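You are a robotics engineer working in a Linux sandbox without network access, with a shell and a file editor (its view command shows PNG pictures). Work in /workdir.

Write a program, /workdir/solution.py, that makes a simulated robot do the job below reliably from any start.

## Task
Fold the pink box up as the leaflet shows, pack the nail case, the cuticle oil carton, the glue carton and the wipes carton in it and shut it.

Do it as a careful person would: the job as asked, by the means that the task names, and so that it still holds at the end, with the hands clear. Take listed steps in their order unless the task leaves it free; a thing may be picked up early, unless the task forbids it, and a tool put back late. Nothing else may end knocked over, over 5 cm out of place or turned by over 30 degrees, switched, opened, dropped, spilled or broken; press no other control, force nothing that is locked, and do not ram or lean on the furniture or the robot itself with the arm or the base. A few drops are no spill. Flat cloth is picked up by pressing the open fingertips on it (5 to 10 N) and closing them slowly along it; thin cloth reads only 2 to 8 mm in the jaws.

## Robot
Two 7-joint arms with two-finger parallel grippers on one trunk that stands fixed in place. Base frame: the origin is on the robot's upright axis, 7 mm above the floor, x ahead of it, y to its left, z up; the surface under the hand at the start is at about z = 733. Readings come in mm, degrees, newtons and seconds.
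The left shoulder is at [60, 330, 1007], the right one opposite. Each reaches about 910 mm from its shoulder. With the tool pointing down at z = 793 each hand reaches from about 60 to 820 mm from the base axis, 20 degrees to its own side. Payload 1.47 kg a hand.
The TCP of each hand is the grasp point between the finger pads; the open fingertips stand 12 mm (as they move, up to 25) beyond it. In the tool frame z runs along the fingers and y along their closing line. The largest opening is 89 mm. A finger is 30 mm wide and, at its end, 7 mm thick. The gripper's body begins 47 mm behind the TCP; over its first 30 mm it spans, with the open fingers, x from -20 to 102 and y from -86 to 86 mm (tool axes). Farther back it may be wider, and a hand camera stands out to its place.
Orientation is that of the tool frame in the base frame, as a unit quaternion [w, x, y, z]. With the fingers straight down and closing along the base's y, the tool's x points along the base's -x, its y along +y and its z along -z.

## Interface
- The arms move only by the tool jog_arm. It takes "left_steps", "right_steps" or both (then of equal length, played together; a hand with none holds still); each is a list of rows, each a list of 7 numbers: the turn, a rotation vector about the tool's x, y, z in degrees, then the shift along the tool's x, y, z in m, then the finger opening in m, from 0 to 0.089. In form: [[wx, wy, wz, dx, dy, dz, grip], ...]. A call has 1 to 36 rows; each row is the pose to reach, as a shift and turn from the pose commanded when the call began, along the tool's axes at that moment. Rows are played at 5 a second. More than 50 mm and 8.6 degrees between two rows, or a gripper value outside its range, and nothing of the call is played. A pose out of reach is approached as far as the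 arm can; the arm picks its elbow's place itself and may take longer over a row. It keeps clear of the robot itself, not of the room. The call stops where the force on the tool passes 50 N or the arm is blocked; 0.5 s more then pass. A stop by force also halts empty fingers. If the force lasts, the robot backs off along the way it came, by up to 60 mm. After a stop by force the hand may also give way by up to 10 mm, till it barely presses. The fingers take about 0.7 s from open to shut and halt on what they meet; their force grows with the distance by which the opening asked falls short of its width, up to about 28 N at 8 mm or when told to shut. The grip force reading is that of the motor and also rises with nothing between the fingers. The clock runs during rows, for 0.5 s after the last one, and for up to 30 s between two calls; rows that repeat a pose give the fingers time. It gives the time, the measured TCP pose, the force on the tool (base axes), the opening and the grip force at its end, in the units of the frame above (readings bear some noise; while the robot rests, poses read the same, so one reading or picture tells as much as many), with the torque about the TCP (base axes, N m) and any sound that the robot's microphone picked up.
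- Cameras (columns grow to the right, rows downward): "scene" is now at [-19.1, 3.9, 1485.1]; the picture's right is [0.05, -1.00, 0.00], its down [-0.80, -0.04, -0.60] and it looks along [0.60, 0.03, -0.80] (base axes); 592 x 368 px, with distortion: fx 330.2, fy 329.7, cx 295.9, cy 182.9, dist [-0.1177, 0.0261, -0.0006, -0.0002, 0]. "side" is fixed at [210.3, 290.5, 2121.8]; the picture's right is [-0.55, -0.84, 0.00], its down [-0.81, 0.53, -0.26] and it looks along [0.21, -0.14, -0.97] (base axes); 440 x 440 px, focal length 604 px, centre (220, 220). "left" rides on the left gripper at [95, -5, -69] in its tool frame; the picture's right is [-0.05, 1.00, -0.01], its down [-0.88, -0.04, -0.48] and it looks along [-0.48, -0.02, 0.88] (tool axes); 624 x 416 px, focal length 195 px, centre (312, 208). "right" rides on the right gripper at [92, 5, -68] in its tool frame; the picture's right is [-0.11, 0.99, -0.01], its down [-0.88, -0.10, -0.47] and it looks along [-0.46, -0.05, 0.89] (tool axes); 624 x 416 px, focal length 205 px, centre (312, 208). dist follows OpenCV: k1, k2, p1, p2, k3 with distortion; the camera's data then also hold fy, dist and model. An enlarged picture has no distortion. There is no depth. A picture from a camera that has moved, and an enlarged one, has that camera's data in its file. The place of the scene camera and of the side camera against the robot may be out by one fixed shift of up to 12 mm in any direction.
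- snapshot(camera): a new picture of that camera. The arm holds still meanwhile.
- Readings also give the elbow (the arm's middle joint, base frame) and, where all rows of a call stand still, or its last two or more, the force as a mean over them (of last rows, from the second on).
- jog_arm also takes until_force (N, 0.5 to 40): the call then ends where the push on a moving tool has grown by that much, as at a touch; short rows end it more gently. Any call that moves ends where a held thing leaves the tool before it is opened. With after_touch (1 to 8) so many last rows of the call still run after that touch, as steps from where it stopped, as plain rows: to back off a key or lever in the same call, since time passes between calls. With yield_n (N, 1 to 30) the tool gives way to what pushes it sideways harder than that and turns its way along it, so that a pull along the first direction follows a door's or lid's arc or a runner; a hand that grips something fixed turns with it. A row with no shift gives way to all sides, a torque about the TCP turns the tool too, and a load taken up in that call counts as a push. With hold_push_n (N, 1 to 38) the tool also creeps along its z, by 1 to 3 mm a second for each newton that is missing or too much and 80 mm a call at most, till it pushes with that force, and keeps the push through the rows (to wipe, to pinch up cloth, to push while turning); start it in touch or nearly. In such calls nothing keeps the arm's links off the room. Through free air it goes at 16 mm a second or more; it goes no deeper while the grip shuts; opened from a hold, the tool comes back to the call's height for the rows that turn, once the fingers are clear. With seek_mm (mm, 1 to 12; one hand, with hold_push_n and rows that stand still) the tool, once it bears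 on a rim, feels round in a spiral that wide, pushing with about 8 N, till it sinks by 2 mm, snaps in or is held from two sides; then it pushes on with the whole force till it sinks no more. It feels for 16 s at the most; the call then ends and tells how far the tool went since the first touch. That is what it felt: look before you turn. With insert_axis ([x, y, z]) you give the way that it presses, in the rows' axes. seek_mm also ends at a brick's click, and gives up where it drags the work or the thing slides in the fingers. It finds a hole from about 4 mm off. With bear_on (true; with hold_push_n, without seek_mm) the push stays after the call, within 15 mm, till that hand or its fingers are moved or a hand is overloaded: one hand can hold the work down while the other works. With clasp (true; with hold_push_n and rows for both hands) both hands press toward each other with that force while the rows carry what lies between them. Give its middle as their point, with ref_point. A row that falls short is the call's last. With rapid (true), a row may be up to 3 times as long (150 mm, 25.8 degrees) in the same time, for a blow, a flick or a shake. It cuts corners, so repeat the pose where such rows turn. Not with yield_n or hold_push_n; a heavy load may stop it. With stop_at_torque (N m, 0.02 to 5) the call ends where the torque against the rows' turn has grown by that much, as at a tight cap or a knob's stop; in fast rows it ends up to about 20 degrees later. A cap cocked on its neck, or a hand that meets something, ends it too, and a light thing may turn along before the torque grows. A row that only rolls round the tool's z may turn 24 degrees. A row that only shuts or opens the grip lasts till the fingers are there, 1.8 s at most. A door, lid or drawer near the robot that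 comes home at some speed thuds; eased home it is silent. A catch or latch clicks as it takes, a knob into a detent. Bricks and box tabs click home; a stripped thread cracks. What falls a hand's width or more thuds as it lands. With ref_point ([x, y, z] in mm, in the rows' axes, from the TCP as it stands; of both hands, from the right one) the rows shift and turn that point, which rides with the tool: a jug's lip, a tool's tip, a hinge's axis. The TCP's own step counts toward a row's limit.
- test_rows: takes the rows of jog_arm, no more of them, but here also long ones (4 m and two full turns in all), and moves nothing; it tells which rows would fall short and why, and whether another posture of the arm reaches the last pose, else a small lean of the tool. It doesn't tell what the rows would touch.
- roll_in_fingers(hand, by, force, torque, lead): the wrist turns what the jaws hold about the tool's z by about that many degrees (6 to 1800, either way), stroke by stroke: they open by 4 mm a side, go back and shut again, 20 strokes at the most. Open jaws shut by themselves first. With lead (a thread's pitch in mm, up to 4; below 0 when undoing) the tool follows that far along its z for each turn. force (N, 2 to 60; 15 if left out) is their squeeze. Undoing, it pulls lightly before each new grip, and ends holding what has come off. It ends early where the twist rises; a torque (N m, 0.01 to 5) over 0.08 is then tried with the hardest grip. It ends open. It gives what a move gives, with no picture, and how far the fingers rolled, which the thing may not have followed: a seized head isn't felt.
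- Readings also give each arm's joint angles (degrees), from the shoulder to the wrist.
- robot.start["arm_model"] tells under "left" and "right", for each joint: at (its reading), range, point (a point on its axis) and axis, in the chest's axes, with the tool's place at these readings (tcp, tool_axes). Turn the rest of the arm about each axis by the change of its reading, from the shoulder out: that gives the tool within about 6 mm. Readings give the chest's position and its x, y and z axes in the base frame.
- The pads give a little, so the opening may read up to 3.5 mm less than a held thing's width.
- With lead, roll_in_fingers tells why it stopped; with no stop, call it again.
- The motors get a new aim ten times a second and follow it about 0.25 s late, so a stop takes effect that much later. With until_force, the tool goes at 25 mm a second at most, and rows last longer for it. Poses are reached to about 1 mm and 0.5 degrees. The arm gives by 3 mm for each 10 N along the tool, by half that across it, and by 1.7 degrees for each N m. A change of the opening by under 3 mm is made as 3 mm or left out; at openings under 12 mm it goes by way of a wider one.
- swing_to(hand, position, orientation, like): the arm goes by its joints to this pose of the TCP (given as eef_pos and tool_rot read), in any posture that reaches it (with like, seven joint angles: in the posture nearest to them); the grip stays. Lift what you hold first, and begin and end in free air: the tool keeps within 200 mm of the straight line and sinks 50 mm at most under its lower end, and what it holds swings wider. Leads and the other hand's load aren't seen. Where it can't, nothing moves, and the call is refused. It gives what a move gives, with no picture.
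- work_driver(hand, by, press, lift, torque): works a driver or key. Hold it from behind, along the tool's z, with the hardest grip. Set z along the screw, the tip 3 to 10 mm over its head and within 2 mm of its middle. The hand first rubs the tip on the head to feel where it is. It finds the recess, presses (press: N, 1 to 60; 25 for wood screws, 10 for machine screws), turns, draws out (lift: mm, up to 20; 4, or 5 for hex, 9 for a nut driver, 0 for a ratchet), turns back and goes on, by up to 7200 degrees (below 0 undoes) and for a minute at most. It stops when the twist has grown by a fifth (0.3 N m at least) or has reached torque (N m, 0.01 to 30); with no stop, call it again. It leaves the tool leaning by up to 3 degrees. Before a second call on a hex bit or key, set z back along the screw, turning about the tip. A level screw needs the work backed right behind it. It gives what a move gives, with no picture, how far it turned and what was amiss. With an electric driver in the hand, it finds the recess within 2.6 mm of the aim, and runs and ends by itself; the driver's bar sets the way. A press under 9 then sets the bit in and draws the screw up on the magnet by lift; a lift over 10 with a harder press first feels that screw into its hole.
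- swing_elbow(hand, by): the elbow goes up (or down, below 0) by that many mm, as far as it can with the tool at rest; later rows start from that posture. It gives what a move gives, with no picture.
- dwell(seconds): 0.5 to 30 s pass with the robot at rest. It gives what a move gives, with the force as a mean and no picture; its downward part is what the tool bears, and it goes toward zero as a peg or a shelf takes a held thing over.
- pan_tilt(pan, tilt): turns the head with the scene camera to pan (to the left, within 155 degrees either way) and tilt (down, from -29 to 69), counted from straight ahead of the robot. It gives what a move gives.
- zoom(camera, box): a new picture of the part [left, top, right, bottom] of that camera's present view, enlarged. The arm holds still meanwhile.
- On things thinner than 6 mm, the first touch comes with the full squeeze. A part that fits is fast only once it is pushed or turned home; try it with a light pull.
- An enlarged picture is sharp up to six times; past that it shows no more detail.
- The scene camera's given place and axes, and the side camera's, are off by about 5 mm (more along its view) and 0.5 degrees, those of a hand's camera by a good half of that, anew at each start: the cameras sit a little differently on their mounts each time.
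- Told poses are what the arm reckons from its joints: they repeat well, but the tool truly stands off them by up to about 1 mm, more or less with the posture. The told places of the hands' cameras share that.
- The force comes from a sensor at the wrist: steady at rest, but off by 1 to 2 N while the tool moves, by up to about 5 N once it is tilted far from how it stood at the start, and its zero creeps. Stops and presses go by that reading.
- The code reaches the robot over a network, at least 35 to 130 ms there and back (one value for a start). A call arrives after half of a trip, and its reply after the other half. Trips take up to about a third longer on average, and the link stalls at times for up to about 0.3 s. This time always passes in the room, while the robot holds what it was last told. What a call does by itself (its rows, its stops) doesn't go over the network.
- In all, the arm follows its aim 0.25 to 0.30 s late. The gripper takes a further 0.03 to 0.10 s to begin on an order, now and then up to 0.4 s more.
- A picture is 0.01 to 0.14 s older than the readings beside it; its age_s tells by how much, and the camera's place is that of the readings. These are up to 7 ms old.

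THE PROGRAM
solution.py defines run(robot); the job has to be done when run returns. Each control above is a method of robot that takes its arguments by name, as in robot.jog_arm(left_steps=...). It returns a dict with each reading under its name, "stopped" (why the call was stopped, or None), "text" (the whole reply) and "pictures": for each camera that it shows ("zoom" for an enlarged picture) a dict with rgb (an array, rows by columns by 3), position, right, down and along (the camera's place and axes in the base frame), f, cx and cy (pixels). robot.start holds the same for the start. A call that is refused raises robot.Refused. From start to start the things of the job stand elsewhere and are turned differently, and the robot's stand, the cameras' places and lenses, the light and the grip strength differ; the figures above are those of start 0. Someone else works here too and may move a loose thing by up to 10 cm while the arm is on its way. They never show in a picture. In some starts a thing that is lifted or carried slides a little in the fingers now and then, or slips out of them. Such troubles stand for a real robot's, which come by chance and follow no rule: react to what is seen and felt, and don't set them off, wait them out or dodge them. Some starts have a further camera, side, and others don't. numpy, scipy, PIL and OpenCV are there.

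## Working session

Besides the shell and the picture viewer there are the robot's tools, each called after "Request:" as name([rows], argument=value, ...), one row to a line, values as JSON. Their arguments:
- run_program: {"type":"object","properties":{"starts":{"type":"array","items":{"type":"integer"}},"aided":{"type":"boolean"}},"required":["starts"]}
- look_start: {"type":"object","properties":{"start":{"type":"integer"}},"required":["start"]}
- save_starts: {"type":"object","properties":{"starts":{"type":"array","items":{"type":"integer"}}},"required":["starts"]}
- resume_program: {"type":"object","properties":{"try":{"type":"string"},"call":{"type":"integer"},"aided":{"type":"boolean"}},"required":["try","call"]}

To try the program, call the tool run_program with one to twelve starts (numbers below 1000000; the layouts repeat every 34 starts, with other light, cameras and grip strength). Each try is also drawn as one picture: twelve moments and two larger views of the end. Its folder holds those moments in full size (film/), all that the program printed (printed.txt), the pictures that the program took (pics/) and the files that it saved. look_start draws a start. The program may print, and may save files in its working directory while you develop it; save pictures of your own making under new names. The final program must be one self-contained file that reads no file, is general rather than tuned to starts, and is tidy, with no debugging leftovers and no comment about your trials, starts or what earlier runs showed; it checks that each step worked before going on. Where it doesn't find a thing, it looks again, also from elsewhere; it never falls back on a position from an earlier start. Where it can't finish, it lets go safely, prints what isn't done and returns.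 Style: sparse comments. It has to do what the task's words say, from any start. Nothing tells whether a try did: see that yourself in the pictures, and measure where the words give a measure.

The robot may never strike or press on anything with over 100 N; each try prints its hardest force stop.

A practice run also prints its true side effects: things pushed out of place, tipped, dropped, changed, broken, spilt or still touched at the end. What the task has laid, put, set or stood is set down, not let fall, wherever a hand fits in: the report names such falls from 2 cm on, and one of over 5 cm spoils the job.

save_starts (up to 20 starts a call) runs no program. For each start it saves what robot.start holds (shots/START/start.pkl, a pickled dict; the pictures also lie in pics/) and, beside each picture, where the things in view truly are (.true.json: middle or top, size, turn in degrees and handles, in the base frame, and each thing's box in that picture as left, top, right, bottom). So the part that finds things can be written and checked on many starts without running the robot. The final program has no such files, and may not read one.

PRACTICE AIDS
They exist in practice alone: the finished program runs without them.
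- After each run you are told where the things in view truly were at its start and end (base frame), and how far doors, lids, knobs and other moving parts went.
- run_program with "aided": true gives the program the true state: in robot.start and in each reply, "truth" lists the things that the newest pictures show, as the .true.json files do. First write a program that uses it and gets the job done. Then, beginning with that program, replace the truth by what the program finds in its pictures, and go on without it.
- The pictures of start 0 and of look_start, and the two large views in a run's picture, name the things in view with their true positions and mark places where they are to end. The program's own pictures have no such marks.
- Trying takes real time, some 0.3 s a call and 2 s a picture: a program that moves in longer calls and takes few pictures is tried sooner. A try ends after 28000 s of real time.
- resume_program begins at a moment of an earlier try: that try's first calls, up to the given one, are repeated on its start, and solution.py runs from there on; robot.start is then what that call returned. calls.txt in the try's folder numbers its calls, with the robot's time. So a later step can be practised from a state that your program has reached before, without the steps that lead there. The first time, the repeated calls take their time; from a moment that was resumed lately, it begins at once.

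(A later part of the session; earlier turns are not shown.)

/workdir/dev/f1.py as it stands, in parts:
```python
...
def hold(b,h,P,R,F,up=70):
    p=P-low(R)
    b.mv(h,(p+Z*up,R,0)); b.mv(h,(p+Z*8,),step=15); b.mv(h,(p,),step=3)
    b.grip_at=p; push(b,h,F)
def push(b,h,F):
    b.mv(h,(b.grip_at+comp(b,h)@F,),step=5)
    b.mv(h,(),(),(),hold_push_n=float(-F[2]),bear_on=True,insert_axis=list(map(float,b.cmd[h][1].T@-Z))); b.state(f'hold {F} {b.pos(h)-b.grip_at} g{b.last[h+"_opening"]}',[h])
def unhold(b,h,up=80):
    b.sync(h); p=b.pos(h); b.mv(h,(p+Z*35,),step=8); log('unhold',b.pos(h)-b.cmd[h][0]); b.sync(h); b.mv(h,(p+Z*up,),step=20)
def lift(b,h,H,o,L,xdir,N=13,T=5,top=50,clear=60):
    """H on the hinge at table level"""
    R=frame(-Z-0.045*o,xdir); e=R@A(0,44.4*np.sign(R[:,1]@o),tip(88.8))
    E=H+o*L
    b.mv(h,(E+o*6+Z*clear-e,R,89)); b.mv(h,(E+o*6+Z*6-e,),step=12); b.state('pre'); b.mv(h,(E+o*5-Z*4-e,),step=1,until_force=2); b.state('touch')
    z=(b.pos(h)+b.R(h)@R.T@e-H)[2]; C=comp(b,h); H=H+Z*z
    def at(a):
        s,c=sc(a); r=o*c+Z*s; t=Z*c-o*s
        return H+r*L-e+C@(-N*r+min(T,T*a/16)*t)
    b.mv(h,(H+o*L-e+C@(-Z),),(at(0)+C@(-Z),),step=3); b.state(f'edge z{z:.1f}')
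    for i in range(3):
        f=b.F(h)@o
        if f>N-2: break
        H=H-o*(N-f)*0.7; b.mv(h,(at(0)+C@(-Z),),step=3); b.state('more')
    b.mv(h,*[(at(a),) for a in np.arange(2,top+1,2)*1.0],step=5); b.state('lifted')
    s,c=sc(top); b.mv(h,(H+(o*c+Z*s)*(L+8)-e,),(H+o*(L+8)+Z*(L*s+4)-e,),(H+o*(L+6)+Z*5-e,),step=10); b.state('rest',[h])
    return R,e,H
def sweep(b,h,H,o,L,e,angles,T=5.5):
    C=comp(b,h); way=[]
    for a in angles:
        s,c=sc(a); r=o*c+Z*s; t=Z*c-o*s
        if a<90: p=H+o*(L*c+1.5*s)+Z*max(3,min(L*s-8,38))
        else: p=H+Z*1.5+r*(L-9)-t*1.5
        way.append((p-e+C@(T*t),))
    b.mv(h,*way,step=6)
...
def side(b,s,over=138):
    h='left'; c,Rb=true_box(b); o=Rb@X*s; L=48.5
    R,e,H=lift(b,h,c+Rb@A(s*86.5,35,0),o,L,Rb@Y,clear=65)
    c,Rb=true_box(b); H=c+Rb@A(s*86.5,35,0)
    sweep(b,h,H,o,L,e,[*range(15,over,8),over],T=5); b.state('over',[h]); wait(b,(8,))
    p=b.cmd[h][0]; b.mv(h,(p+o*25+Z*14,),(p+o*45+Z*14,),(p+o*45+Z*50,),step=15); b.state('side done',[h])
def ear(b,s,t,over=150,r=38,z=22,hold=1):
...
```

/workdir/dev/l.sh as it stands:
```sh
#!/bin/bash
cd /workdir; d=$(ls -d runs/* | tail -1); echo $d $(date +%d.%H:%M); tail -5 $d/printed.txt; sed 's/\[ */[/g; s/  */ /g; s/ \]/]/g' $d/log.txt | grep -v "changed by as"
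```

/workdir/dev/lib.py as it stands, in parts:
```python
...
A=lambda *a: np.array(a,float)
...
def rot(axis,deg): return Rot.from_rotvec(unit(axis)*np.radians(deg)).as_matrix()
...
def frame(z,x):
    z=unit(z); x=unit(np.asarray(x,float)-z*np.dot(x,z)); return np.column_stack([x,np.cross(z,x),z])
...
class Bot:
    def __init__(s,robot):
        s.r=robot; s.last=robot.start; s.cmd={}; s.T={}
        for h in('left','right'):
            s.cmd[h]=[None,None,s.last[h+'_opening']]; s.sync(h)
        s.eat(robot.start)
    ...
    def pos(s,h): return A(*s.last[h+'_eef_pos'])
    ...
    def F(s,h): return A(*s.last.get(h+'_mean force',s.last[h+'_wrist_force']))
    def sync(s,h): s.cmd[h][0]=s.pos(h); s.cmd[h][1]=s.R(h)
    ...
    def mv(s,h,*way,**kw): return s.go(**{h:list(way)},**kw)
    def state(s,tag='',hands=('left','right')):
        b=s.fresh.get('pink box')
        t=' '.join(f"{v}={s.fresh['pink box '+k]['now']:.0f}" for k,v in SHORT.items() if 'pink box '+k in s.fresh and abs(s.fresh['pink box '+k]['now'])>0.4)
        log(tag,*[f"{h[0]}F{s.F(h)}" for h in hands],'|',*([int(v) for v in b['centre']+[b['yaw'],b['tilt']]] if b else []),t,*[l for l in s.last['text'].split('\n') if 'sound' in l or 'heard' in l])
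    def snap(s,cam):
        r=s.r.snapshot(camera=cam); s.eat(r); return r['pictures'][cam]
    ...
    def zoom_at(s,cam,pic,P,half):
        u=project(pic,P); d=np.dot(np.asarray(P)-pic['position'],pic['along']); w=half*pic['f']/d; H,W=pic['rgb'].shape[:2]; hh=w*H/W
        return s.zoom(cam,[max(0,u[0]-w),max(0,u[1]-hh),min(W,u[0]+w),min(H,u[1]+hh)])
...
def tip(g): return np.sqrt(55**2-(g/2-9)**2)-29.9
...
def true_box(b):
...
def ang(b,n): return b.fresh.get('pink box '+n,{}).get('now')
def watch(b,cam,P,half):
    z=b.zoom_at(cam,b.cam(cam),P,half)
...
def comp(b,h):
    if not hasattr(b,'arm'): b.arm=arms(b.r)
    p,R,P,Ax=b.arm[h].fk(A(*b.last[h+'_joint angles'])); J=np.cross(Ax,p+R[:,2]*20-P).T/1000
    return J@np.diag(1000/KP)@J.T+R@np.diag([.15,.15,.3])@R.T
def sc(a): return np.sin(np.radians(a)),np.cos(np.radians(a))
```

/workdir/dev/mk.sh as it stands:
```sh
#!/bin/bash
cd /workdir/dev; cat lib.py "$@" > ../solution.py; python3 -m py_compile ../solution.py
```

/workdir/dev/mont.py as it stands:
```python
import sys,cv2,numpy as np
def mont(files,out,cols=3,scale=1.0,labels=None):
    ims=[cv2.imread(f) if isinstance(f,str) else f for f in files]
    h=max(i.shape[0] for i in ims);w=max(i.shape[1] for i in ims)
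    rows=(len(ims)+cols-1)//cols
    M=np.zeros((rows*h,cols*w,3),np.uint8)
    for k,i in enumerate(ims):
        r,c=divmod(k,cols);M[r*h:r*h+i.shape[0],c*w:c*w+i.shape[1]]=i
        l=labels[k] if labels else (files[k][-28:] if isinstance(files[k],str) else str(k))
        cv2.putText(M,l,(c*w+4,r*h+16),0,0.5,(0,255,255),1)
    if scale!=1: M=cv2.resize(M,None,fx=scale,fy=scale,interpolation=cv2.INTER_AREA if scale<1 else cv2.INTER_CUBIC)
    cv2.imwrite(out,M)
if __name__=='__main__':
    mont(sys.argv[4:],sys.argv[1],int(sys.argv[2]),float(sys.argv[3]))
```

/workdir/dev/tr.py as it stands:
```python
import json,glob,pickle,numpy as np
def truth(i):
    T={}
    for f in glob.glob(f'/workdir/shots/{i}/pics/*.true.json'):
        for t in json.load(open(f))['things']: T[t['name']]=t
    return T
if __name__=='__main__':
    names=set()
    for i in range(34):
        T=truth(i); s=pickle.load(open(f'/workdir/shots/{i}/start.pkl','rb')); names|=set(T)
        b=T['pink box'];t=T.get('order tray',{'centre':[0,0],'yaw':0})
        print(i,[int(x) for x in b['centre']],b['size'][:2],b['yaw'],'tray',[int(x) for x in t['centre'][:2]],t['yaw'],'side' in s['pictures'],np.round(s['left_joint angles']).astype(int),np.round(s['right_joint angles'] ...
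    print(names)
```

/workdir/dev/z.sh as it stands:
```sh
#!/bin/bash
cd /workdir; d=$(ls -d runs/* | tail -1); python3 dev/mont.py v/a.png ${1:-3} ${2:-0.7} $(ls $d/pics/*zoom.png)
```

View /workdir/v/a.png

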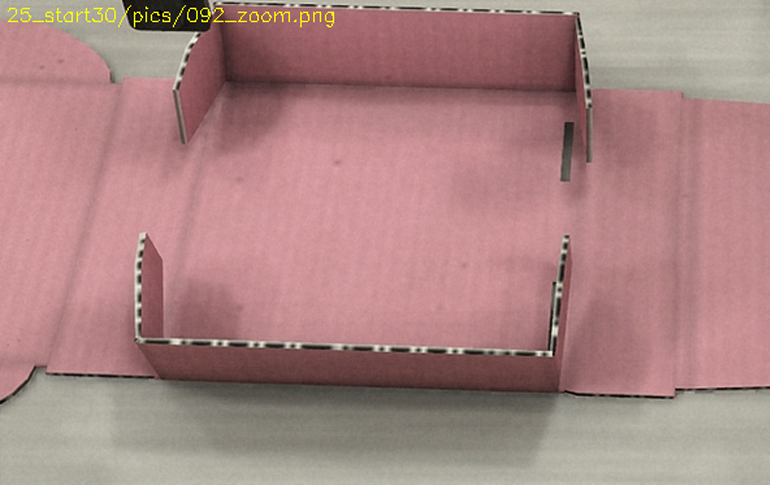

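```bash
cd /workdir
python3 - <<'E'
s=open('dev/f1.py').read()
a=s.index('def push'); z=s.index('def lift')
s=s[:a]+'''def push(b,h,F):
    b.press=comp(b,h)@F; b.mv(h,(b.grip_at+b.press,),step=5)
    b.mv(h,(),(),(),hold_push_n=float(-F[2]),bear_on=True,insert_axis=list(map(float,b.cmd[h][1].T@-Z))); b.state(f'hold {b.pos(h)-b.grip_at}',[h])
def unhold(b,h,up=80):
    p=b.cmd[h][0]-b.press*1.1; b.mv(h,(p,),(p+Z*10,),step=8); b.sync(h); b.mv(h,(b.cmd[h][0]+Z*up,),step=20)
'''+s[z:]
s=s.replace("b.state('pre'); ","").replace("; b.state('touch')","")
s=s.replace("b.mv(h,(H+(o*c+Z*s)*(L+8)-e,),(H+o*(L+8)+Z*(L*s+4)-e,),(H+o*(L+6)+Z*5-e,),step=10)","b.mv(h,(H+(o*c+Z*s)*(L+8)-e,),(H+o*(L+8)+Z*(L*s+4)-e,),*[(H+o*(L+6)+Z*5-e,)]*(L<60),step=10)")
s+='''
def chain(a1,a2,a3,r,off=1.5):
    d=lambda a:A(0,-sc(a)[1],sc(a)[0])
    return A(0,-91.5,1.5)+48*d(a1)+7*d(a1+a2)+r*d(a1+a2+a3)+off*d(a1+a2+a3-90),d(a1+a2+a3+90)
def front(b):
    h='right'; c,Rb=true_box(b); W=lambda *p:c+Rb@A(*p)
    lift(b,h,W(0,-91.5,0),-Rb@Y,100.5,Rb@X,N=7,T=2.6,top=64,clear=70)
    c,Rb=true_box(b); C=comp(b,h)
    def at(a1,a2,a3,T,tilt,back=0):
        R=Rb@frame(A(0,sc(tilt)[0],-sc(tilt)[1]),X); p,n=chain(a1,a2,a3,34,1.5+back)
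        return c+Rb@p-R@A(0,4.2*np.sign(R[:,1]@Rb@Y),tip(0))+C@Rb@n*T,R,0
    p,R,_=at(10,5,5,0,30,0); b.mv(h,(p-Rb@Y*25+Z*40,R,0),(p-Rb@Y*25,),(p,),step=15); b.state('under',[h])
    for a in(30,60,90):
        b.mv(h,*[at(x,10,9,2.5,30-x/5) for x in range(max(a-24,12),a+1,6)],step=12); b.state(f'A{a}',[h])
    for a in(50,75,95):
        b.mv(h,*[at(90,x*.65,x*.35,5,max(0,12-x/5)) for x in range(a-20,a+1,10)],step=8); b.state(f'B{a}',[h])
def roll(b):
    h='right'; c,Rb=true_box(b); C=comp(b,h); R=Rb@frame(-Z,X)
    def at(x,T=5,gap=3):
        a2=min(90,x*.65); p,n=chain(90,a2,x-a2,32); g=p[1]+93+gap
        return c+Rb@(p-Y*g/2)+Z*tip(g)+C@Rb@n*T,R,g
    p0=b.cmd[h][0]; p,_,g=at(95)
    b.mv(h,*[(p0-Rb@Y*x/2+Z*(tip(x)-tip(0)),R,x) for x in np.linspace(0,g,9)[1:]]); b.state(f'open {g}',[h])
    for a in(120,140,160,180):
        b.mv(h,*[at(x,gap=3*(x<125)) for x in range(a-15,a+1,5)]); b.state(f'C{a} g{b.last["right_opening"]} {b.last["right_gripper_force"]}',[h])
    p=at(180,0,0)[0]
    b.mv(h,(p,R,0),()); b.state(f'shut g{b.last["right_opening"]} {b.last["right_gripper_force"]}',[h])
    b.mv(h,(p,R,30),(),(p+Z*70,),step=15); b.state('done',[h])
'''
open('dev/f1.py','w').write(s)
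E
cat > dev/e2.py <<'E'
def run(robot):
    b=Bot(robot); c,Rb=true_box(b); W=lambda *p:c+Rb@A(*p)
    Rl=Rb@frame(A(0,-0.45,-1),X)
    hold(b,'left',W(0,45,3),Rl,Rb@A(0,0,-33),up=90)
    front(b); b.snap('right'); roll(b)
    unhold(b,'left',90); b.mv('left',(W(0,200,200),)); b.mv('right',(W(0,-260,150),)); b.zoom_at('scene',b.snap('scene'),c,180)
E
dev/mk.sh f1.py e2.py
```

```text
(no output)
```

Request:
resume_program(try="runs/025_start30", call=68, aided=true)

```text
start 30: the program ran to its end; ended at 208 s after 32 calls; force stops 0; side effects: none; picture: runs/026_start30/film.png
truly, at the start (base frame, mm): pink box middle [526.0, 77.0, 742.0], turned -6.0 degrees; nail case middle [557.0, -225.0, 754.0], turned -135.0 degrees; pink box inside top [526.0, 79.0, 743.0], turned -6.0 degrees; cuticle oil carton middle [627.0, -237.0, 756.0], turned 93.0 degrees; glue carton middle [668.0, -198.0, 755.0], turned 85.0 degrees; wipes carton middle [720.0, -221.0, 753.0], turned 78.0 degrees; pink box left side middle [415.0, 88.0, 742.0], turned to 0.0 degrees (shut 90.0, open 0.0); pink box left front ear middle [404.0, -29.0, 742.0], turned to -0.0 degrees (shut 90.0, open 0.0); pink box inner wall middle [509.0, -92.0, 742.0], turned to 0.0 degrees (shut 90.0, open 0.0); order tray middle [642.0, -213.0, 745.0], turned 8.0 degrees; pink box wall top middle [512.0, -65.0, 742.0], turned to -0.0 degrees (shut 90.0, open 0.0); pink box left back ear middle [427.0, 203.0, 742.0], turned to 0.0 degrees (shut 90.0, open 0.0); pink box front wall middle [514.0, -38.0, 742.0], turned to -0.0 degrees (shut 90.0, open 0.0); pink box back wall middle [537.0, 192.0, 742.0], turned to -0.0 degrees (shut 90.0, open 0.0); pink box right front ear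 middle [624.0, -51.0, 742.0], turned to -0.0 degrees (shut 90.0, open 0.0); pink box right side middle [636.0, 66.0, 742.0], turned to 0.0 degrees (shut 90.0, open 0.0)
truly, at the end (base frame, mm): pink box middle [519.0, 73.0, 742.0], turned -6.0 degrees; nail case middle [557.0, -225.0, 754.0], turned -135.0 degrees; pink box inside top [519.0, 75.0, 743.0], turned -6.0 degrees; cuticle oil carton middle [627.0, -237.0, 756.0], turned 93.0 degrees; glue carton middle [668.0, -198.0, 755.0], turned 85.0 degrees; wipes carton middle [720.0, -221.0, 753.0], turned 78.0 degrees; pink box inner wall middle [501.0, -96.0, 742.0], turned to -0.2 degrees (shut 90.0, open 0.0); pink box wall top middle [504.0, -69.0, 742.0], turned to -0.2 degrees (shut 90.0, open 0.0); pink box lid middle [543.0, 299.0, 742.0], turned to -0.0 degrees (shut 90.0, open 0.0); pink box front wall middle [507.0, -42.0, 742.0], turned to 0.3 degrees (shut 90.0, open 0.0); pink box right back ear middle [594.0, 159.0, 771.0], turned to 80.5 degrees (shut 90.0, open 0.0); pink box left back ear middle [464.0, 172.0, 771.0], turned to 81.1 degrees (shut 90.0, open 0.0); order tray middle [642.0, -213.0, 745.0], turned 8.0 degrees; pink box right front ear middle [573.0, -25.0, 771.0], turned to 81.4 degrees (shut 90.0, open 0.0); pink box back wall middle [531.0, 189.0, 742.0], turned to 0.0 degrees (shut 90.0, open 0.0); pink box left front ear middle [447.0, -9.0, 771.0], turned to 87.6 degrees (shut 90.0, open 0.0)
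truly, parts that move: pink box left side turns from 90 (shut) to 0 (open) degrees: 0 at the start, 0 to 135.7 on the way, 77.7 at the end; pink box left front ear turns from 90 (shut) to 0 (open) degrees: -0 at the start, -2.6 to 160.3 on the way, 87.6 at the end; pink box inner wall turns from 90 (shut) to 0 (open) degrees: 0 at the start, -0.2 to 0.2 on the way, -0.2 at the end; pink box wall top turns from 90 (shut) to 0 (open) degrees: -0 at the start, -0.2 to -0 on the way, -0.2 at the end; pink box left back ear turns from 90 (shut) to 0 (open) degrees: 0 at the start, -2.6 to 139.4 on the way, 81.1 at the end; pink box front wall turns from 90 (shut) to 0 (open) degrees: -0 at the start, -0.2 to 0.3 on the way, 0.3 at the end; pink box back wall turns from 90 (shut) to 0 (open) degrees: -0 at the start, -0 to -0 on the way, 0 at the end; pink box right front ear turns from 90 (shut) to 0 (open) degrees: -0 at the start, -2 to 149.8 on the way, 81.4 at the end
```

```bash
cd /workdir && dev/l.sh; dev/z.sh 1 1.2
```

```text
runs/026_start30 04.13:25
hold [-0.6 -0.3 -1.3] lF[-3.2 1.3 32.9] | 519 74 742 -6 0 LS=78 RS=77 LB=81 RB=81 LF=88 RF=81
edge z0.6 lF[-3.3 1.4 34.3] rF[-0.1 -5.8 1.9] | 519 74 742 -6 0 LS=78 RS=77 LB=81 RB=81 LF=88 RF=81
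lifted lF[-2.8 1. 32.3] rF[0.1 -0.4 0.] | 519 74 742 -6 0 LS=78 RS=77 LB=81 RB=80 LF=88 RF=81
rest rF[0.4 0. 0.1] | 519 74 742 -6 0 LS=78 RS=77 LB=81 RB=80 LF=88 RF=81
under rF[0.7 0.2 0.2] | 519 74 742 -6 0 LS=78 RS=77 LB=81 RB=80 LF=88 RF=81
A30 rF[0.8 0. 0.] | 519 74 742 -6 0 LS=78 RS=77 LB=81 RB=80 LF=88 RF=81
A60 rF[0.3 -0.1 0.3] | 519 74 742 -6 0 LS=78 RS=77 LB=81 RB=80 LF=88 RF=81
A90 rF[0.4 0.2 0.4] | 519 74 742 -6 0 LS=78 RS=77 LB=81 RB=80 LF=88 RF=81
B50 rF[0.2 -0.4 0.2] | 519 74 742 -6 0 LS=78 RS=77 LB=81 RB=80 LF=88 RF=81
B75 rF[-0.1 -0.3 0.4] | 519 74 742 -6 0 LS=78 RS=77 LB=81 RB=80 LF=88 RF=81
B95 rF[-0.2 -0.4 0.2] | 519 74 742 -6 0 LS=78 RS=77 LB=81 RB=80 LF=88 RF=81
open 42.67519912049505 rF[0.4 -0.2 0.2] | 519 74 742 -6 0 LS=78 RS=77 LB=81 RB=80 LF=88 RF=81
C120 g39.1 0.0 rF[0. -0.2 0.6] | 519 74 742 -6 0 LS=78 RS=77 LB=81 RB=80 LF=88 RF=81
C140 g30.8 0.1 rF[0.4 -0.4 0.7] | 519 74 742 -6 0 LS=78 RS=77 LB=81 RB=80 LF=88 RF=81
C160 g20.4 0.1 rF[0.1 -0.1 0.4] | 519 74 742 -6 0 LS=78 RS=77 LB=81 RB=80 LF=88 RF=81
C180 g10.3 0.1 rF[-0.1 -0.3 0.] | 519 73 742 -6 0 LS=78 RS=77 LB=81 RB=80 LF=88 RF=81
shut g0.0 20.9 rF[-0.1 -0.2 0.5] | 519 73 742 -6 0 LS=78 RS=77 LB=81 RB=80 LF=88 RF=81
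done rF[0. -0.3 0.1] | 519 73 742 -6 0 LS=78 RS=77 LB=81 RB=80 LF=88 RF=81
 SHORT left [7. -0.5 18.6] [-5.1, 25.5, 23.0, 123.5, 27.9, 31.8, -14.1] []
```

```bash
cd /workdir && sed -n 69,80p runs/026_start30/calls.txt | tr '\n' ';'; cat > dev/e3.py <<'E'
def run(robot):
    b=Bot(robot); c,Rb=true_box(b); W=lambda *p:c+Rb@A(*p); h='right'
    o=-Rb@Y; L=100.5; H=W(0,-91.5,0.3)
    R=frame(-Z-0.045*o,Rb@X); e0=A(0,44.4*np.sign(R[:,1]@o),tip(88.8)); e=R@e0; C=comp(b,h)
    loc=lambda:Rb.T@(b.pos(h)+b.R(h)@e0-c)
    for N,T in((7,2.6),(11,2.6)):
        def at(a):
            s,c=sc(a); r=o*c+Z*s; t=Z*c-o*s
            return H+r*L-e+C@(-N*r+min(T,T*a/16)*t)
        b.mv(h,(H+o*(L+5)-e,R),step=10); b.state(f'{loc()}',[h]); b.mv(h,(at(0),),step=2); b.state(f'{loc()}',[h])
        watch(b,h,H+o*L,40)
        for a in(1,2,3,4,6,8,12,16):
            b.mv(h,(at(a),),step=2); b.state(f'{a} {loc()} {b.last["right_opening"]}',[h])
            if b.F(h)@o<1: break
        else: break
        b.mv(h,(b.cmd[h][0]+o*12,))
E
dev/mk.sh f1.py e3.py; sed -i "s/if 'pink box '+k in s.fresh and abs(s.fresh\['pink box '+k\]\['now'\])>0.4)/if 'pink box '+k in s.fresh and abs(s.fresh['pink box '+k]['now']-s.seen.get(k,0))>1.4); s.seen.update({k:s.fresh['pink box '+k]['now'] for k,v in SHORT.items() if v+'=' in t})/; s/s.cmd={}; s.T={}/s.cmd={}; s.T={}; s.seen={}/" dev/lib.py; dev/mk.sh f1.py e3.py
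```

```text
69 156.2 s jog_arm;70 158.2 s jog_arm;71 159.3 s jog_arm;72 160.7 s jog_arm;73 161.9 s jog_arm;74 163.4 s jog_arm;75 165.2 s jog_arm;76 167.5 s jog_arm;77 168.9 s jog_arm;78 176.0 s jog_arm;79 178.4 s jog_arm;80 181.0 s jog_arm;
```

Request:
resume_program(try="runs/026_start30", call=76, aided=true)

```text
start 30: the program ran to its end; ended at 179 s after 12 calls; force stops 0; side effects: order box is still touched; order box inner is still touched; picture: runs/027_start30/film.png
truly, at the start (base frame, mm): pink box middle [526.0, 77.0, 742.0], turned -6.0 degrees; nail case middle [557.0, -225.0, 754.0], turned -135.0 degrees; pink box inside top [526.0, 79.0, 743.0], turned -6.0 degrees; cuticle oil carton middle [627.0, -237.0, 756.0], turned 93.0 degrees; glue carton middle [668.0, -198.0, 755.0], turned 85.0 degrees; wipes carton middle [720.0, -221.0, 753.0], turned 78.0 degrees; pink box left side middle [415.0, 88.0, 742.0], turned to 0.0 degrees (shut 90.0, open 0.0); pink box left front ear middle [404.0, -29.0, 742.0], turned to -0.0 degrees (shut 90.0, open 0.0); pink box inner wall middle [509.0, -92.0, 742.0], turned to 0.0 degrees (shut 90.0, open 0.0); order tray middle [642.0, -213.0, 745.0], turned 8.0 degrees; pink box wall top middle [512.0, -65.0, 742.0], turned to -0.0 degrees (shut 90.0, open 0.0); pink box left back ear middle [427.0, 203.0, 742.0], turned to 0.0 degrees (shut 90.0, open 0.0); pink box front wall middle [514.0, -38.0, 742.0], turned to -0.0 degrees (shut 90.0, open 0.0); pink box back wall middle [537.0, 192.0, 742.0], turned to -0.0 degrees (shut 90.0, open 0.0); pink box right front ear middle [624.0, -51.0, 742.0], turned to -0.0 degrees (shut 90.0, open 0.0); pink box right side middle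 [636.0, 66.0, 742.0], turned to 0.0 degrees (shut 90.0, open 0.0)
truly, at the end (base frame, mm): pink box middle [519.0, 74.0, 742.0], turned -6.0 degrees; nail case middle [557.0, -225.0, 754.0], turned -135.0 degrees; pink box inside top [519.0, 75.0, 743.0], turned -6.0 degrees; cuticle oil carton middle [627.0, -237.0, 756.0], turned 93.0 degrees; glue carton middle [668.0, -198.0, 755.0], turned 85.0 degrees; wipes carton middle [720.0, -221.0, 753.0], turned 78.0 degrees; pink box wall top middle [504.0, -68.0, 751.0], turned to 7.2 degrees (shut 90.0, open 0.0); pink box inner wall middle [502.0, -93.0, 761.0], turned to 6.4 degrees (shut 90.0, open 0.0); pink box front wall middle [507.0, -41.0, 746.0], turned to 9.5 degrees (shut 90.0, open 0.0); pink box back wall middle [531.0, 189.0, 742.0], turned to 0.0 degrees (shut 90.0, open 0.0); pink box left back ear middle [463.0, 172.0, 771.0], turned to 81.2 degrees (shut 90.0, open 0.0); pink box right back ear middle [594.0, 159.0, 771.0], turned to 80.6 degrees (shut 90.0, open 0.0); pink box right front ear middle [573.0, -25.0, 771.0], turned to 81.4 degrees (shut 90.0, open 0.0); pink box left front ear middle [447.0, -9.0, 771.0], turned to 87.6 degrees (shut 90.0, open 0.0); pink box left side middle [428.0, 83.0, 765.0], turned to 77.7 degrees (shut 90.0, open 0.0); pink box right side middle [610.0, 64.0, 765.0], turned to 77.1 degrees (shut 90.0, open 0.0)
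truly, parts that move: pink box left side turns from 90 (shut) to 0 (open) degrees: 0 at the start, 0 to 77.7 on the way, 77.7 at the end; pink box left front ear turns from 90 (shut) to 0 (open) degrees: -0 at the start, -0 to 87.6 on the way, 87.6 at the end; pink box inner wall turns from 90 (shut) to 0 (open) degrees: 0 at the start, 0 to 6.4 on the way, 6.4 at the end; pink box wall top turns from 90 (shut) to 0 (open) degrees: -0 at the start, -0 to 7.2 on the way, 7.2 at the end; pink box left back ear turns from 90 (shut) to 0 (open) degrees: 0 at the start, 0 to 81.2 on the way, 81.2 at the end; pink box front wall turns from 90 (shut) to 0 (open) degrees: -0 at the start, -0 to 9.5 on the way, 9.5 at the end; pink box back wall turns from 90 (shut) to 0 (open) degrees: -0 at the start, -0 to -0 on the way, 0 at the end; pink box right front ear turns from 90 (shut) to 0 (open) degrees: -0 at the start, -0 to 81.4 on the way, 81.4 at the end
```

```bash
cd /workdir && dev/l.sh; dev/z.sh 2 0.8
```

```text
runs/027_start30 04.13:26
[0.3 -197.2 0.5] rF[0.7 0.7 1.5] | 519 74 742 -6 0 LS=78 RS=77 LB=81 RB=81 LF=88 RF=81
[-0.3 -191.8 0.3] rF[-1.6 -6.2 2.4] | 519 74 742 -6 0 
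1 [-0.3 -191.8 0.5] 88.8 rF[-1.1 -5.8 0.1] | 519 74 742 -6 0 
2 [-0.4 -191.9 2.1] 88.8 rF[-1. -5.9 0.1] | 519 74 742 -6 0 
3 [-0.3 -191.8 3.7] 88.8 rF[-0.8 -5.7 0.] | 519 74 742 -6 0 
4 [-0.4 -191.6 5.9] 88.8 rF[-0.8 -5.7 0.3] | 519 74 742 -6 0 FW=2
6 [-0.5 -191.2 9.9] 88.8 rF[-0.8 -5.6 0.1] | 519 74 742 -6 0 WT=2 IW=2
8 [-0.5 -190.9 12.9] 88.8 rF[-1. -5.4 0.1] | 519 74 742 -6 0 FW=4
12 [-0.6 -189.2 20.3] 88.8 rF[-1.1 -4.9 0.1] | 519 74 742 -6 0 FW=7 WT=5 IW=5
16 [-0.3 -187. 28.2] 88.8 rF[-0.2 -5.1 0.5] | 519 74 742 -6 0 FW=10 WT=7 IW=6
```

```bash
cd /workdir && python3 - <<'E'
s=open('dev/f1.py').read()
a=s.index('def lift'); z=s.index('def sweep')
s=s[:a]+'''def lift(b,h,H,o,L,xdir,N=13,T=5,top=50,clear=60):
    """H on the hinge at table level"""
    R=frame(-Z-0.045*o,xdir); e=R@A(0,44.4*np.sign(R[:,1]@o),tip(88.8))
    E=H+o*L; N0=max(N,11)
    b.mv(h,(E+o*6+Z*clear-e,R,89)); b.mv(h,(E+o*6+Z*5-e,),step=12); b.mv(h,(E+o*5-Z*6-e,),step=1,until_force=2)
    z=(b.pos(h)+b.R(h)@R.T@e-H)[2]; C=comp(b,h); H=H+Z*z
    def at(a):
        s,c=sc(a); r=o*c+Z*s; t=Z*c-o*s
        return H+r*L-e+C@(-np.interp(a,[4,16],[N0,N])*r+min(T,T*a/16)*t)
    b.mv(h,(H+o*L-e+C@(-Z),),(at(0)+C@(-Z),),step=3); b.state(f'edge z{z:.1f}',[h])
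    for i in range(3):
        f=b.F(h)@o
        if f>N0-2.5: break
        H=H-o*(N0-f)*0.7; b.mv(h,(at(0)+C@(-Z),),step=3); b.state('more',[h])
    d=np.cumsum(np.minimum(0.8+0.12*np.arange(80),4)); a=np.degrees(d/L)
    b.mv(h,*[(at(x),) for x in [*a[a<top],top]],step=6); b.state('lifted',[h]); ok=np.linalg.norm(b.F(h))>2
    s,c=sc(top); b.mv(h,(H+(o*c+Z*s)*(L+8)-e,),(H+o*(L+8)+Z*(L*s+4)-e,),*[(H+o*(L+6)+Z*5-e,)]*(L<60),step=10); b.state('rest',[h])
    if not ok: raise SystemExit
    return R,e,H
'''+s[z:]
s=s.replace("p=b.cmd[h][0]-b.press*1.1; b.mv(h,(p,),(p+Z*10,),step=8);","b.cmd[h][0]=b.cmd[h][0]+b.press; p=b.cmd[h][0]-b.press*1.1; b.mv(h,(p,),(p+Z*10,),step=8);")
open('dev/f1.py','w').write(s)
s=open('dev/e2.py').read()
s=s.replace("    hold(b,'left',W(0,45,3),Rl,Rb@A(0,0,-33),up=90)\n","    b.press=comp(b,'left')@A(0,0,-33)\n")
open('dev/e2.py','w').write(s)
E
dev/mk.sh f1.py e2.py
```

```text
(no output)
```

Request:
resume_program(try="runs/026_start30", call=76, aided=true)

```text
start 30: the program ran to its end; ended at 186 s after 7 calls; force stops 0; side effects: order box is still touched; picture: runs/028_start30/film.png
truly, at the start (base frame, mm): pink box middle [526.0, 77.0, 742.0], turned -6.0 degrees; nail case middle [557.0, -225.0, 754.0], turned -135.0 degrees; pink box inside top [526.0, 79.0, 743.0], turned -6.0 degrees; cuticle oil carton middle [627.0, -237.0, 756.0], turned 93.0 degrees; glue carton middle [668.0, -198.0, 755.0], turned 85.0 degrees; wipes carton middle [720.0, -221.0, 753.0], turned 78.0 degrees; pink box left side middle [415.0, 88.0, 742.0], turned to 0.0 degrees (shut 90.0, open 0.0); pink box left front ear middle [404.0, -29.0, 742.0], turned to -0.0 degrees (shut 90.0, open 0.0); pink box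 inner wall middle [509.0, -92.0, 742.0], turned to 0.0 degrees (shut 90.0, open 0.0); order tray middle [642.0, -213.0, 745.0], turned 8.0 degrees; pink box wall top middle [512.0, -65.0, 742.0], turned to -0.0 degrees (shut 90.0, open 0.0); pink box left back ear middle [427.0, 203.0, 742.0], turned to 0.0 degrees (shut 90.0, open 0.0); pink box front wall middle [514.0, -38.0, 742.0], turned to -0.0 degrees (shut 90.0, open 0.0); pink box back wall middle [537.0, 192.0, 742.0], turned to -0.0 degrees (shut 90.0, open 0.0); pink box right front ear middle [624.0, -51.0, 742.0], turned to -0.0 degrees (shut 90.0, open 0.0); pink box right side middle [636.0, 66.0, 742.0], turned to 0.0 degrees (shut 90.0, open 0.0)
truly, at the end (base frame, mm): pink box middle [519.0, 74.0, 742.0], turned -6.0 degrees; nail case middle [557.0, -225.0, 754.0], turned -135.0 degrees; pink box inside top [519.0, 75.0, 743.0], turned -6.0 degrees; cuticle oil carton middle [627.0, -237.0, 756.0], turned 93.0 degrees; glue carton middle [668.0, -198.0, 755.0], turned 85.0 degrees; wipes carton middle [720.0, -221.0, 753.0], turned 78.0 degrees; pink box back wall middle [531.0, 189.0, 742.0], turned to 0.1 degrees (shut 90.0, open 0.0); pink box left back ear middle [463.0, 172.0, 771.0], turned to 81.1 degrees (shut 90.0, open 0.0); pink box right back ear middle [594.0, 159.0, 771.0], turned to 80.5 degrees (shut 90.0, open 0.0); pink box left side middle [428.0, 83.0, 765.0], turned to 77.7 degrees (shut 90.0, open 0.0); pink box right side middle [610.0, 64.0, 765.0], turned to 77.1 degrees (shut 90.0, open 0.0); pink box wall top middle [504.0, -69.0, 742.0], turned to -0.5 degrees (shut 90.0, open 0.0); pink box inner wall middle [501.0, -95.0, 742.0], turned to -0.2 degrees (shut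 90.0, open 0.0); pink box front wall middle [507.0, -41.0, 742.0], turned to 0.5 degrees (shut 90.0, open 0.0); pink box right front ear middle [573.0, -25.0, 771.0], turned to 81.4 degrees (shut 90.0, open 0.0); pink box left front ear middle [447.0, -9.0, 771.0], turned to 87.6 degrees (shut 90.0, open 0.0)
truly, parts that move: pink box left side turns from 90 (shut) to 0 (open) degrees: 0 at the start, 0 to 77.7 on the way, 77.7 at the end; pink box left front ear turns from 90 (shut) to 0 (open) degrees: -0 at the start, -0 to 87.6 on the way, 87.6 at the end; pink box inner wall turns from 90 (shut) to 0 (open) degrees: 0 at the start, -0.2 to 0 on the way, -0.2 at the end; pink box wall top turns from 90 (shut) to 0 (open) degrees: -0 at the start, -0.5 to -0 on the way, -0.5 at the end; pink box left back ear turns from 90 (shut) to 0 (open) degrees: 0 at the start, 0 to 81.2 on the way, 81.1 at the end; pink box front wall turns from 90 (shut) to 0 (open) degrees: -0 at the start, -0 to 0.5 on the way, 0.5 at the end; pink box back wall turns from 90 (shut) to 0 (open) degrees: -0 at the start, -0 to 0.1 on the way, 0.1 at the end; pink box right front ear turns from 90 (shut) to 0 (open) degrees: -0 at the start, -0 to 81.4 on the way, 81.4 at the end
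```

```bash
cd /workdir && dev/l.sh; dev/z.sh 1 1.2
```

```text
runs/028_start30 04.13:28
edge z0.6 rF[-0.9 -9.8 1.4] | 519 74 742 -6 0 LS=78 RS=77 LB=81 RB=81 LF=88 RF=81
lifted rF[0.4 -0.4 0.3] | 519 74 742 -6 0 
rest rF[0. 0.3 0.] | 519 74 742 -6 0 ls: cannot access 'runs/028_start30/pics/*zoom.png': No such file or directory
Traceback (most recent call last):
  File "/workdir/dev/mont.py", line 14, in <module>
    mont(sys.argv[4:],sys.argv[1],int(sys.argv[2]),float(sys.argv[3]))
    ~~~~^^^^^^^^^^^^^^^^^^^^^^^^^^^^^^^^^^^^^^^^^^^^^^^^^^^^^^^^^^^^^^
  File "/workdir/dev/mont.py", line 4, in mont
    h=max(i.shape[0] for i in ims);w=max(i.shape[1] for i in ims)
ValueError: max() iterable argument is empty
```

```bash
cd /workdir && cat > dev/e3.py <<'E'
def run(robot):
    b=Bot(robot); c,Rb=true_box(b); W=lambda *p:c+Rb@A(*p); h='right'; b.press=comp(b,'left')@A(0,0,-33)
    o=-Rb@Y; L=100.5; w=Rb@X; H=W(15,-91.5,0.3)
    R0=frame(-Z-0.045*o,w); e0=A(15,44.4*np.sign(R0[:,1]@o),tip(88.8)); C=comp(b,h)
    loc=lambda:Rb.T@(b.pos(h)+b.R(h)@e0-c)
    def at(a,N,yaw,roll,out=0,T=1.5):
        s,c=sc(a); r=o*c+Z*s; t=Z*c-o*s; R=rot(Z,yaw)@rot(o,roll)@R0
        return H+r*(L+out-3*min(1,(a/22)**2))-R@e0+C@(-N*r+min(T,T*a/16)*t),R
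    b.mv(h,at(0,0,3,0,5),step=10); b.mv(h,at(0,9,3,0),step=3); b.state(f'{loc()}',[h])
    b.mv(h,*[at(a,8,3,0) for a in(.5,1,2,3,4,6,8,10)]); b.state(f'{loc()}',[h])
    b.mv(h,*[at(10,8,3,r) for r in range(3,22,3)],step=20); b.state(f'roll {loc()}',[h])
    b.mv(h,*[at(10,7,y,21,max(0,-y*.5)) for y in(1,-1,-3,-5)],step=20); b.state(f'yaw {loc()}',[h])
    watch(b,'scene',H+o*L,60) if 0 else 0
    for a in(20,30,45,60):
        b.mv(h,*[at(x,6,-5,21,2.5) for x in np.linspace(a-(10 if a<35 else 15),a,6)[1:]],step=20); b.state(f'{a} {loc()}',[h])
    b.mv(h,at(60,0,-5,21,15),(at(60,0,-5,21,15)[0]+o*60,),step=15); b.state('rest',[h])
    if ang(b,'front wall')<8: return
    front(b); b.snap('right'); roll(b)
    unhold(b,'left',90); b.mv('left',(W(0,200,200),)); b.mv('right',(W(0,-260,150),)); b.zoom_at('scene',b.snap('scene'),c,180)
E
sed -i 's/^    lift(b,h,W(0,-91.5,0).*$//' dev/f1.py; dev/mk.sh f1.py e3.py
```

```text
(no output)
```

Request:
resume_program(try="runs/026_start30", call=76, aided=true)

```text
start 30: the program ran to its end; ended at 214 s after 31 calls; force stops 3, the hardest at 60 N; side effects: none; picture: runs/029_start30/film.png
truly, at the start (base frame, mm): pink box middle [526.0, 77.0, 742.0], turned -6.0 degrees; nail case middle [557.0, -225.0, 754.0], turned -135.0 degrees; pink box inside top [526.0, 79.0, 743.0], turned -6.0 degrees; cuticle oil carton middle [627.0, -237.0, 756.0], turned 93.0 degrees; glue carton middle [668.0, -198.0, 755.0], turned 85.0 degrees; wipes carton middle [720.0, -221.0, 753.0], turned 78.0 degrees; pink box left side middle [415.0, 88.0, 742.0], turned to 0.0 degrees (shut 90.0, open 0.0); pink box left front ear middle [404.0, -29.0, 742.0], turned to -0.0 degrees (shut 90.0, open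 0.0); pink box inner wall middle [509.0, -92.0, 742.0], turned to 0.0 degrees (shut 90.0, open 0.0); order tray middle [642.0, -213.0, 745.0], turned 8.0 degrees; pink box wall top middle [512.0, -65.0, 742.0], turned to -0.0 degrees (shut 90.0, open 0.0); pink box left back ear middle [427.0, 203.0, 742.0], turned to 0.0 degrees (shut 90.0, open 0.0); pink box front wall middle [514.0, -38.0, 742.0], turned to -0.0 degrees (shut 90.0, open 0.0); pink box back wall middle [537.0, 192.0, 742.0], turned to -0.0 degrees (shut 90.0, open 0.0); pink box right front ear middle [624.0, -51.0, 742.0], turned to -0.0 degrees (shut 90.0, open 0.0); pink box right side middle [636.0, 66.0, 742.0], turned to 0.0 degrees (shut 90.0, open 0.0)
truly, at the end (base frame, mm): pink box middle [521.0, 72.0, 742.0], turned -6.0 degrees; nail case middle [557.0, -225.0, 754.0], turned -135.0 degrees; pink box inside top [521.0, 74.0, 743.0], turned -6.0 degrees; cuticle oil carton middle [627.0, -237.0, 756.0], turned 93.0 degrees; glue carton middle [668.0, -198.0, 755.0], turned 85.0 degrees; wipes carton middle [720.0, -221.0, 753.0], turned 78.0 degrees; pink box inner wall middle [509.0, -35.0, 805.0], turned to 48.7 degrees (shut 90.0, open 0.0); pink box wall top middle [507.0, -49.0, 783.0], turned to 27.9 degrees (shut 90.0, open 0.0); pink box lid middle [545.0, 297.0, 742.0], turned to -0.0 degrees (shut 90.0, open 0.0); pink box front wall middle [509.0, -34.0, 761.0], turned to 52.0 degrees (shut 90.0, open 0.0); pink box left back ear middle [467.0, 171.0, 770.0], turned to 81.0 degrees (shut 90.0, open 0.0); order tray middle [642.0, -213.0, 745.0], turned 8.0 degrees; pink box right back ear middle [595.0, 157.0, 770.0], turned to 80.4 degrees (shut 90.0, open 0.0); pink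 box right front ear middle [572.0, -27.0, 770.0], turned to 81.4 degrees (shut 90.0, open 0.0); pink box back wall middle [533.0, 187.0, 742.0], turned to 0.0 degrees (shut 90.0, open 0.0); pink box left front ear middle [450.0, -10.0, 770.0], turned to 87.6 degrees (shut 90.0, open 0.0)
truly, parts that move: pink box left side turns from 90 (shut) to 0 (open) degrees: 0 at the start, 0 to 85.9 on the way, 80.4 at the end; pink box left front ear turns from 90 (shut) to 0 (open) degrees: -0 at the start, -0 to 112.3 on the way, 87.6 at the end; pink box inner wall turns from 90 (shut) to 0 (open) degrees: 0 at the start, 0 to 98.3 on the way, 48.7 at the end; pink box wall top turns from 90 (shut) to 0 (open) degrees: -0 at the start, -0 to 55.3 on the way, 27.9 at the end; pink box left back ear turns from 90 (shut) to 0 (open) degrees: 0 at the start, 0 to 81.2 on the way, 81 at the end; pink box front wall turns from 90 (shut) to 0 (open) degrees: -0 at the start, -0 to 93.7 on the way, 52 at the end; pink box back wall turns from 90 (shut) to 0 (open) degrees: -0 at the start, -0 to -0 on the way, 0 at the end; pink box right front ear turns from 90 (shut) to 0 (open) degrees: -0 at the start, -0 to 112 on the way, 81.4 at the end
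```

```bash
cd /workdir && dev/l.sh; dev/z.sh 1 1.2 2>/dev/null
```

```text
runs/029_start30 04.13:31
[15. -191.9 0.4] rF[-0.3 -6.6 2.6] | 519 74 742 -6 0 LS=78 RS=77 LB=81 RB=81 LF=88 RF=81
[14.8 -190.1 16.5] rF[0. -6.2 0.7] | 519 74 742 -6 0 FW=5 WT=4 IW=4
roll [15.4 -190.5 16.6] rF[0.6 -6.2 0.2] | 519 74 742 -6 0 FW=4
yaw [15.2 -192.7 17.9] rF[0.8 -6.3 0.1] | 519 74 742 -6 0 
20 [15.2 -188.7 33.1] rF[-0.1 -8.2 0.7] | 519 74 742 -6 0 FW=9 WT=9 IW=8
30 [15.2 -180.7 48.7] rF[1.2 -7.8 1.7] | 519 74 742 -6 0 FW=14 WT=15 IW=14
45 [14.9 -163.1 69.2] rF[2.4 -5.1 1.3] | 519 74 742 -6 0 FW=23 WT=26
60 [13.5 -142. 84.] rF[1.1 -3.7 1.6] | 519 74 742 -6 0 FW=38 WT=30
rest rF[0.2 -0.7 0.] | 519 74 742 -6 0 FW=15 WT=10 IW=0
under rF[0.8 -0.7 0.3] | 519 74 742 -6 0 FW=20
A30 rF[0.7 -0.8 -0.9] | 519 74 742 -6 0 FW=37 WT=17 IW=4
A60 rF[0.6 -1.3 -0.4] | 519 74 742 -6 0 FW=62 WT=19 IW=5
A90 rF[1. -1.4 0.8] | 519 74 742 -6 0 LF=92 RF=92 FW=90
B50 rF[-0.1 -2.1 4.6] | 519 74 742 -6 0 LF=107 RF=106 FW=94 WT=32 IW=12
B75 rF[-0.4 -1.5 6.5] | 519 74 742 -6 0 RS=79 LF=111 RF=110 WT=54 IW=14
B95 rF[-5.3 -5.1 16.6] | 519 74 742 -6 0 LS=81 RS=81 LF=112 RF=112 WT=49 IW=32
open 42.67519912049505 rF[-0.8 1.5 7.9] | 519 74 742 -6 0 LS=84 RS=84 FW=92 WT=55 IW=34
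C120 g43.6 10.5 rF[-6.9 2. 22.8] | 519 74 742 -6 0 RF=110 WT=47 IW=49
C140 g34.0 15.5 rF[-15. -5.7 41.3] | 519 74 742 -6 0 LS=85 LF=109 RF=108 WT=35 IW=67
 stopped: row 4 (right hand): the force on the tool passed its limit 
C160 g25.9 10.5 rF[-2.4 -4.9 7.1] | 521 75 742 -6 0 LF=106 RF=100 WT=32 IW=75
 stopped: row 3 (right hand): the force on the tool passed its limit 
C180 g16.8 8.0 rF[-0.9 -2.9 2.1] | 523 79 742 -6 0 LF=94 RF=93 WT=39 IW=85
 stopped: row 3 (right hand): the force on the tool passed its limit 
shut g13.9 25.9 rF[-1.2 -2.9 4.8] | 523 79 742 -6 0 WT=35 IW=98
done rF[0. 0.1 -0.2] | 521 72 742 -6 0 LS=80 RS=80 LF=88 RF=82 FW=52 WT=28 IW=49
 SHORT left [-11.6 -1.3 -18.8] [-5.8, 23.7, 23.2, 122.1, 27.7, 33.8, -14.0] []
```

```bash
cd /workdir
python3 - <<'E'
import sys; sys.path.insert(0,'dev')
from tr import truth
import numpy as np
o=[]
for i in range(34):
    T=truth(i); b=T['pink box']; t=T.get('order tray')
    o.append(f"{i}: {b['centre'][0]:.0f},{b['centre'][1]:.0f},{b['yaw']:.0f}")
print(' | '.join(o))
E
```

```text
0: 547,198,23 | 1: 430,24,-10 | 2: 546,213,-15 | 3: 567,3,-4 | 4: 566,308,55 | 5: 580,64,6 | 6: 469,17,-8 | 7: 645,252,14 | 8: 480,343,13 | 9: 499,432,11 | 10: 560,289,-4 | 11: 520,112,9 | 12: 612,276,-8 | 13: 625,159,-35 | 14: 434,197,23 | 15: 530,107,23 | 16: 533,101,6 | 17: 478,92,-19 | 18: 581,257,21 | 19: 593,138,47 | 20: 474,237,11 | 21: 437,252,-6 | 22: 513,364,-17 | 23: 449,251,-18 | 24: 473,345,25 | 25: 544,410,-8 | 26: 503,307,-4 | 27: 508,245,-152 | 28: 531,277,25 | 29: 415,320,9 | 30: 526,77,-6 | 31: 596,153,0 | 32: 513,246,7 | 33: 443,281,9
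```

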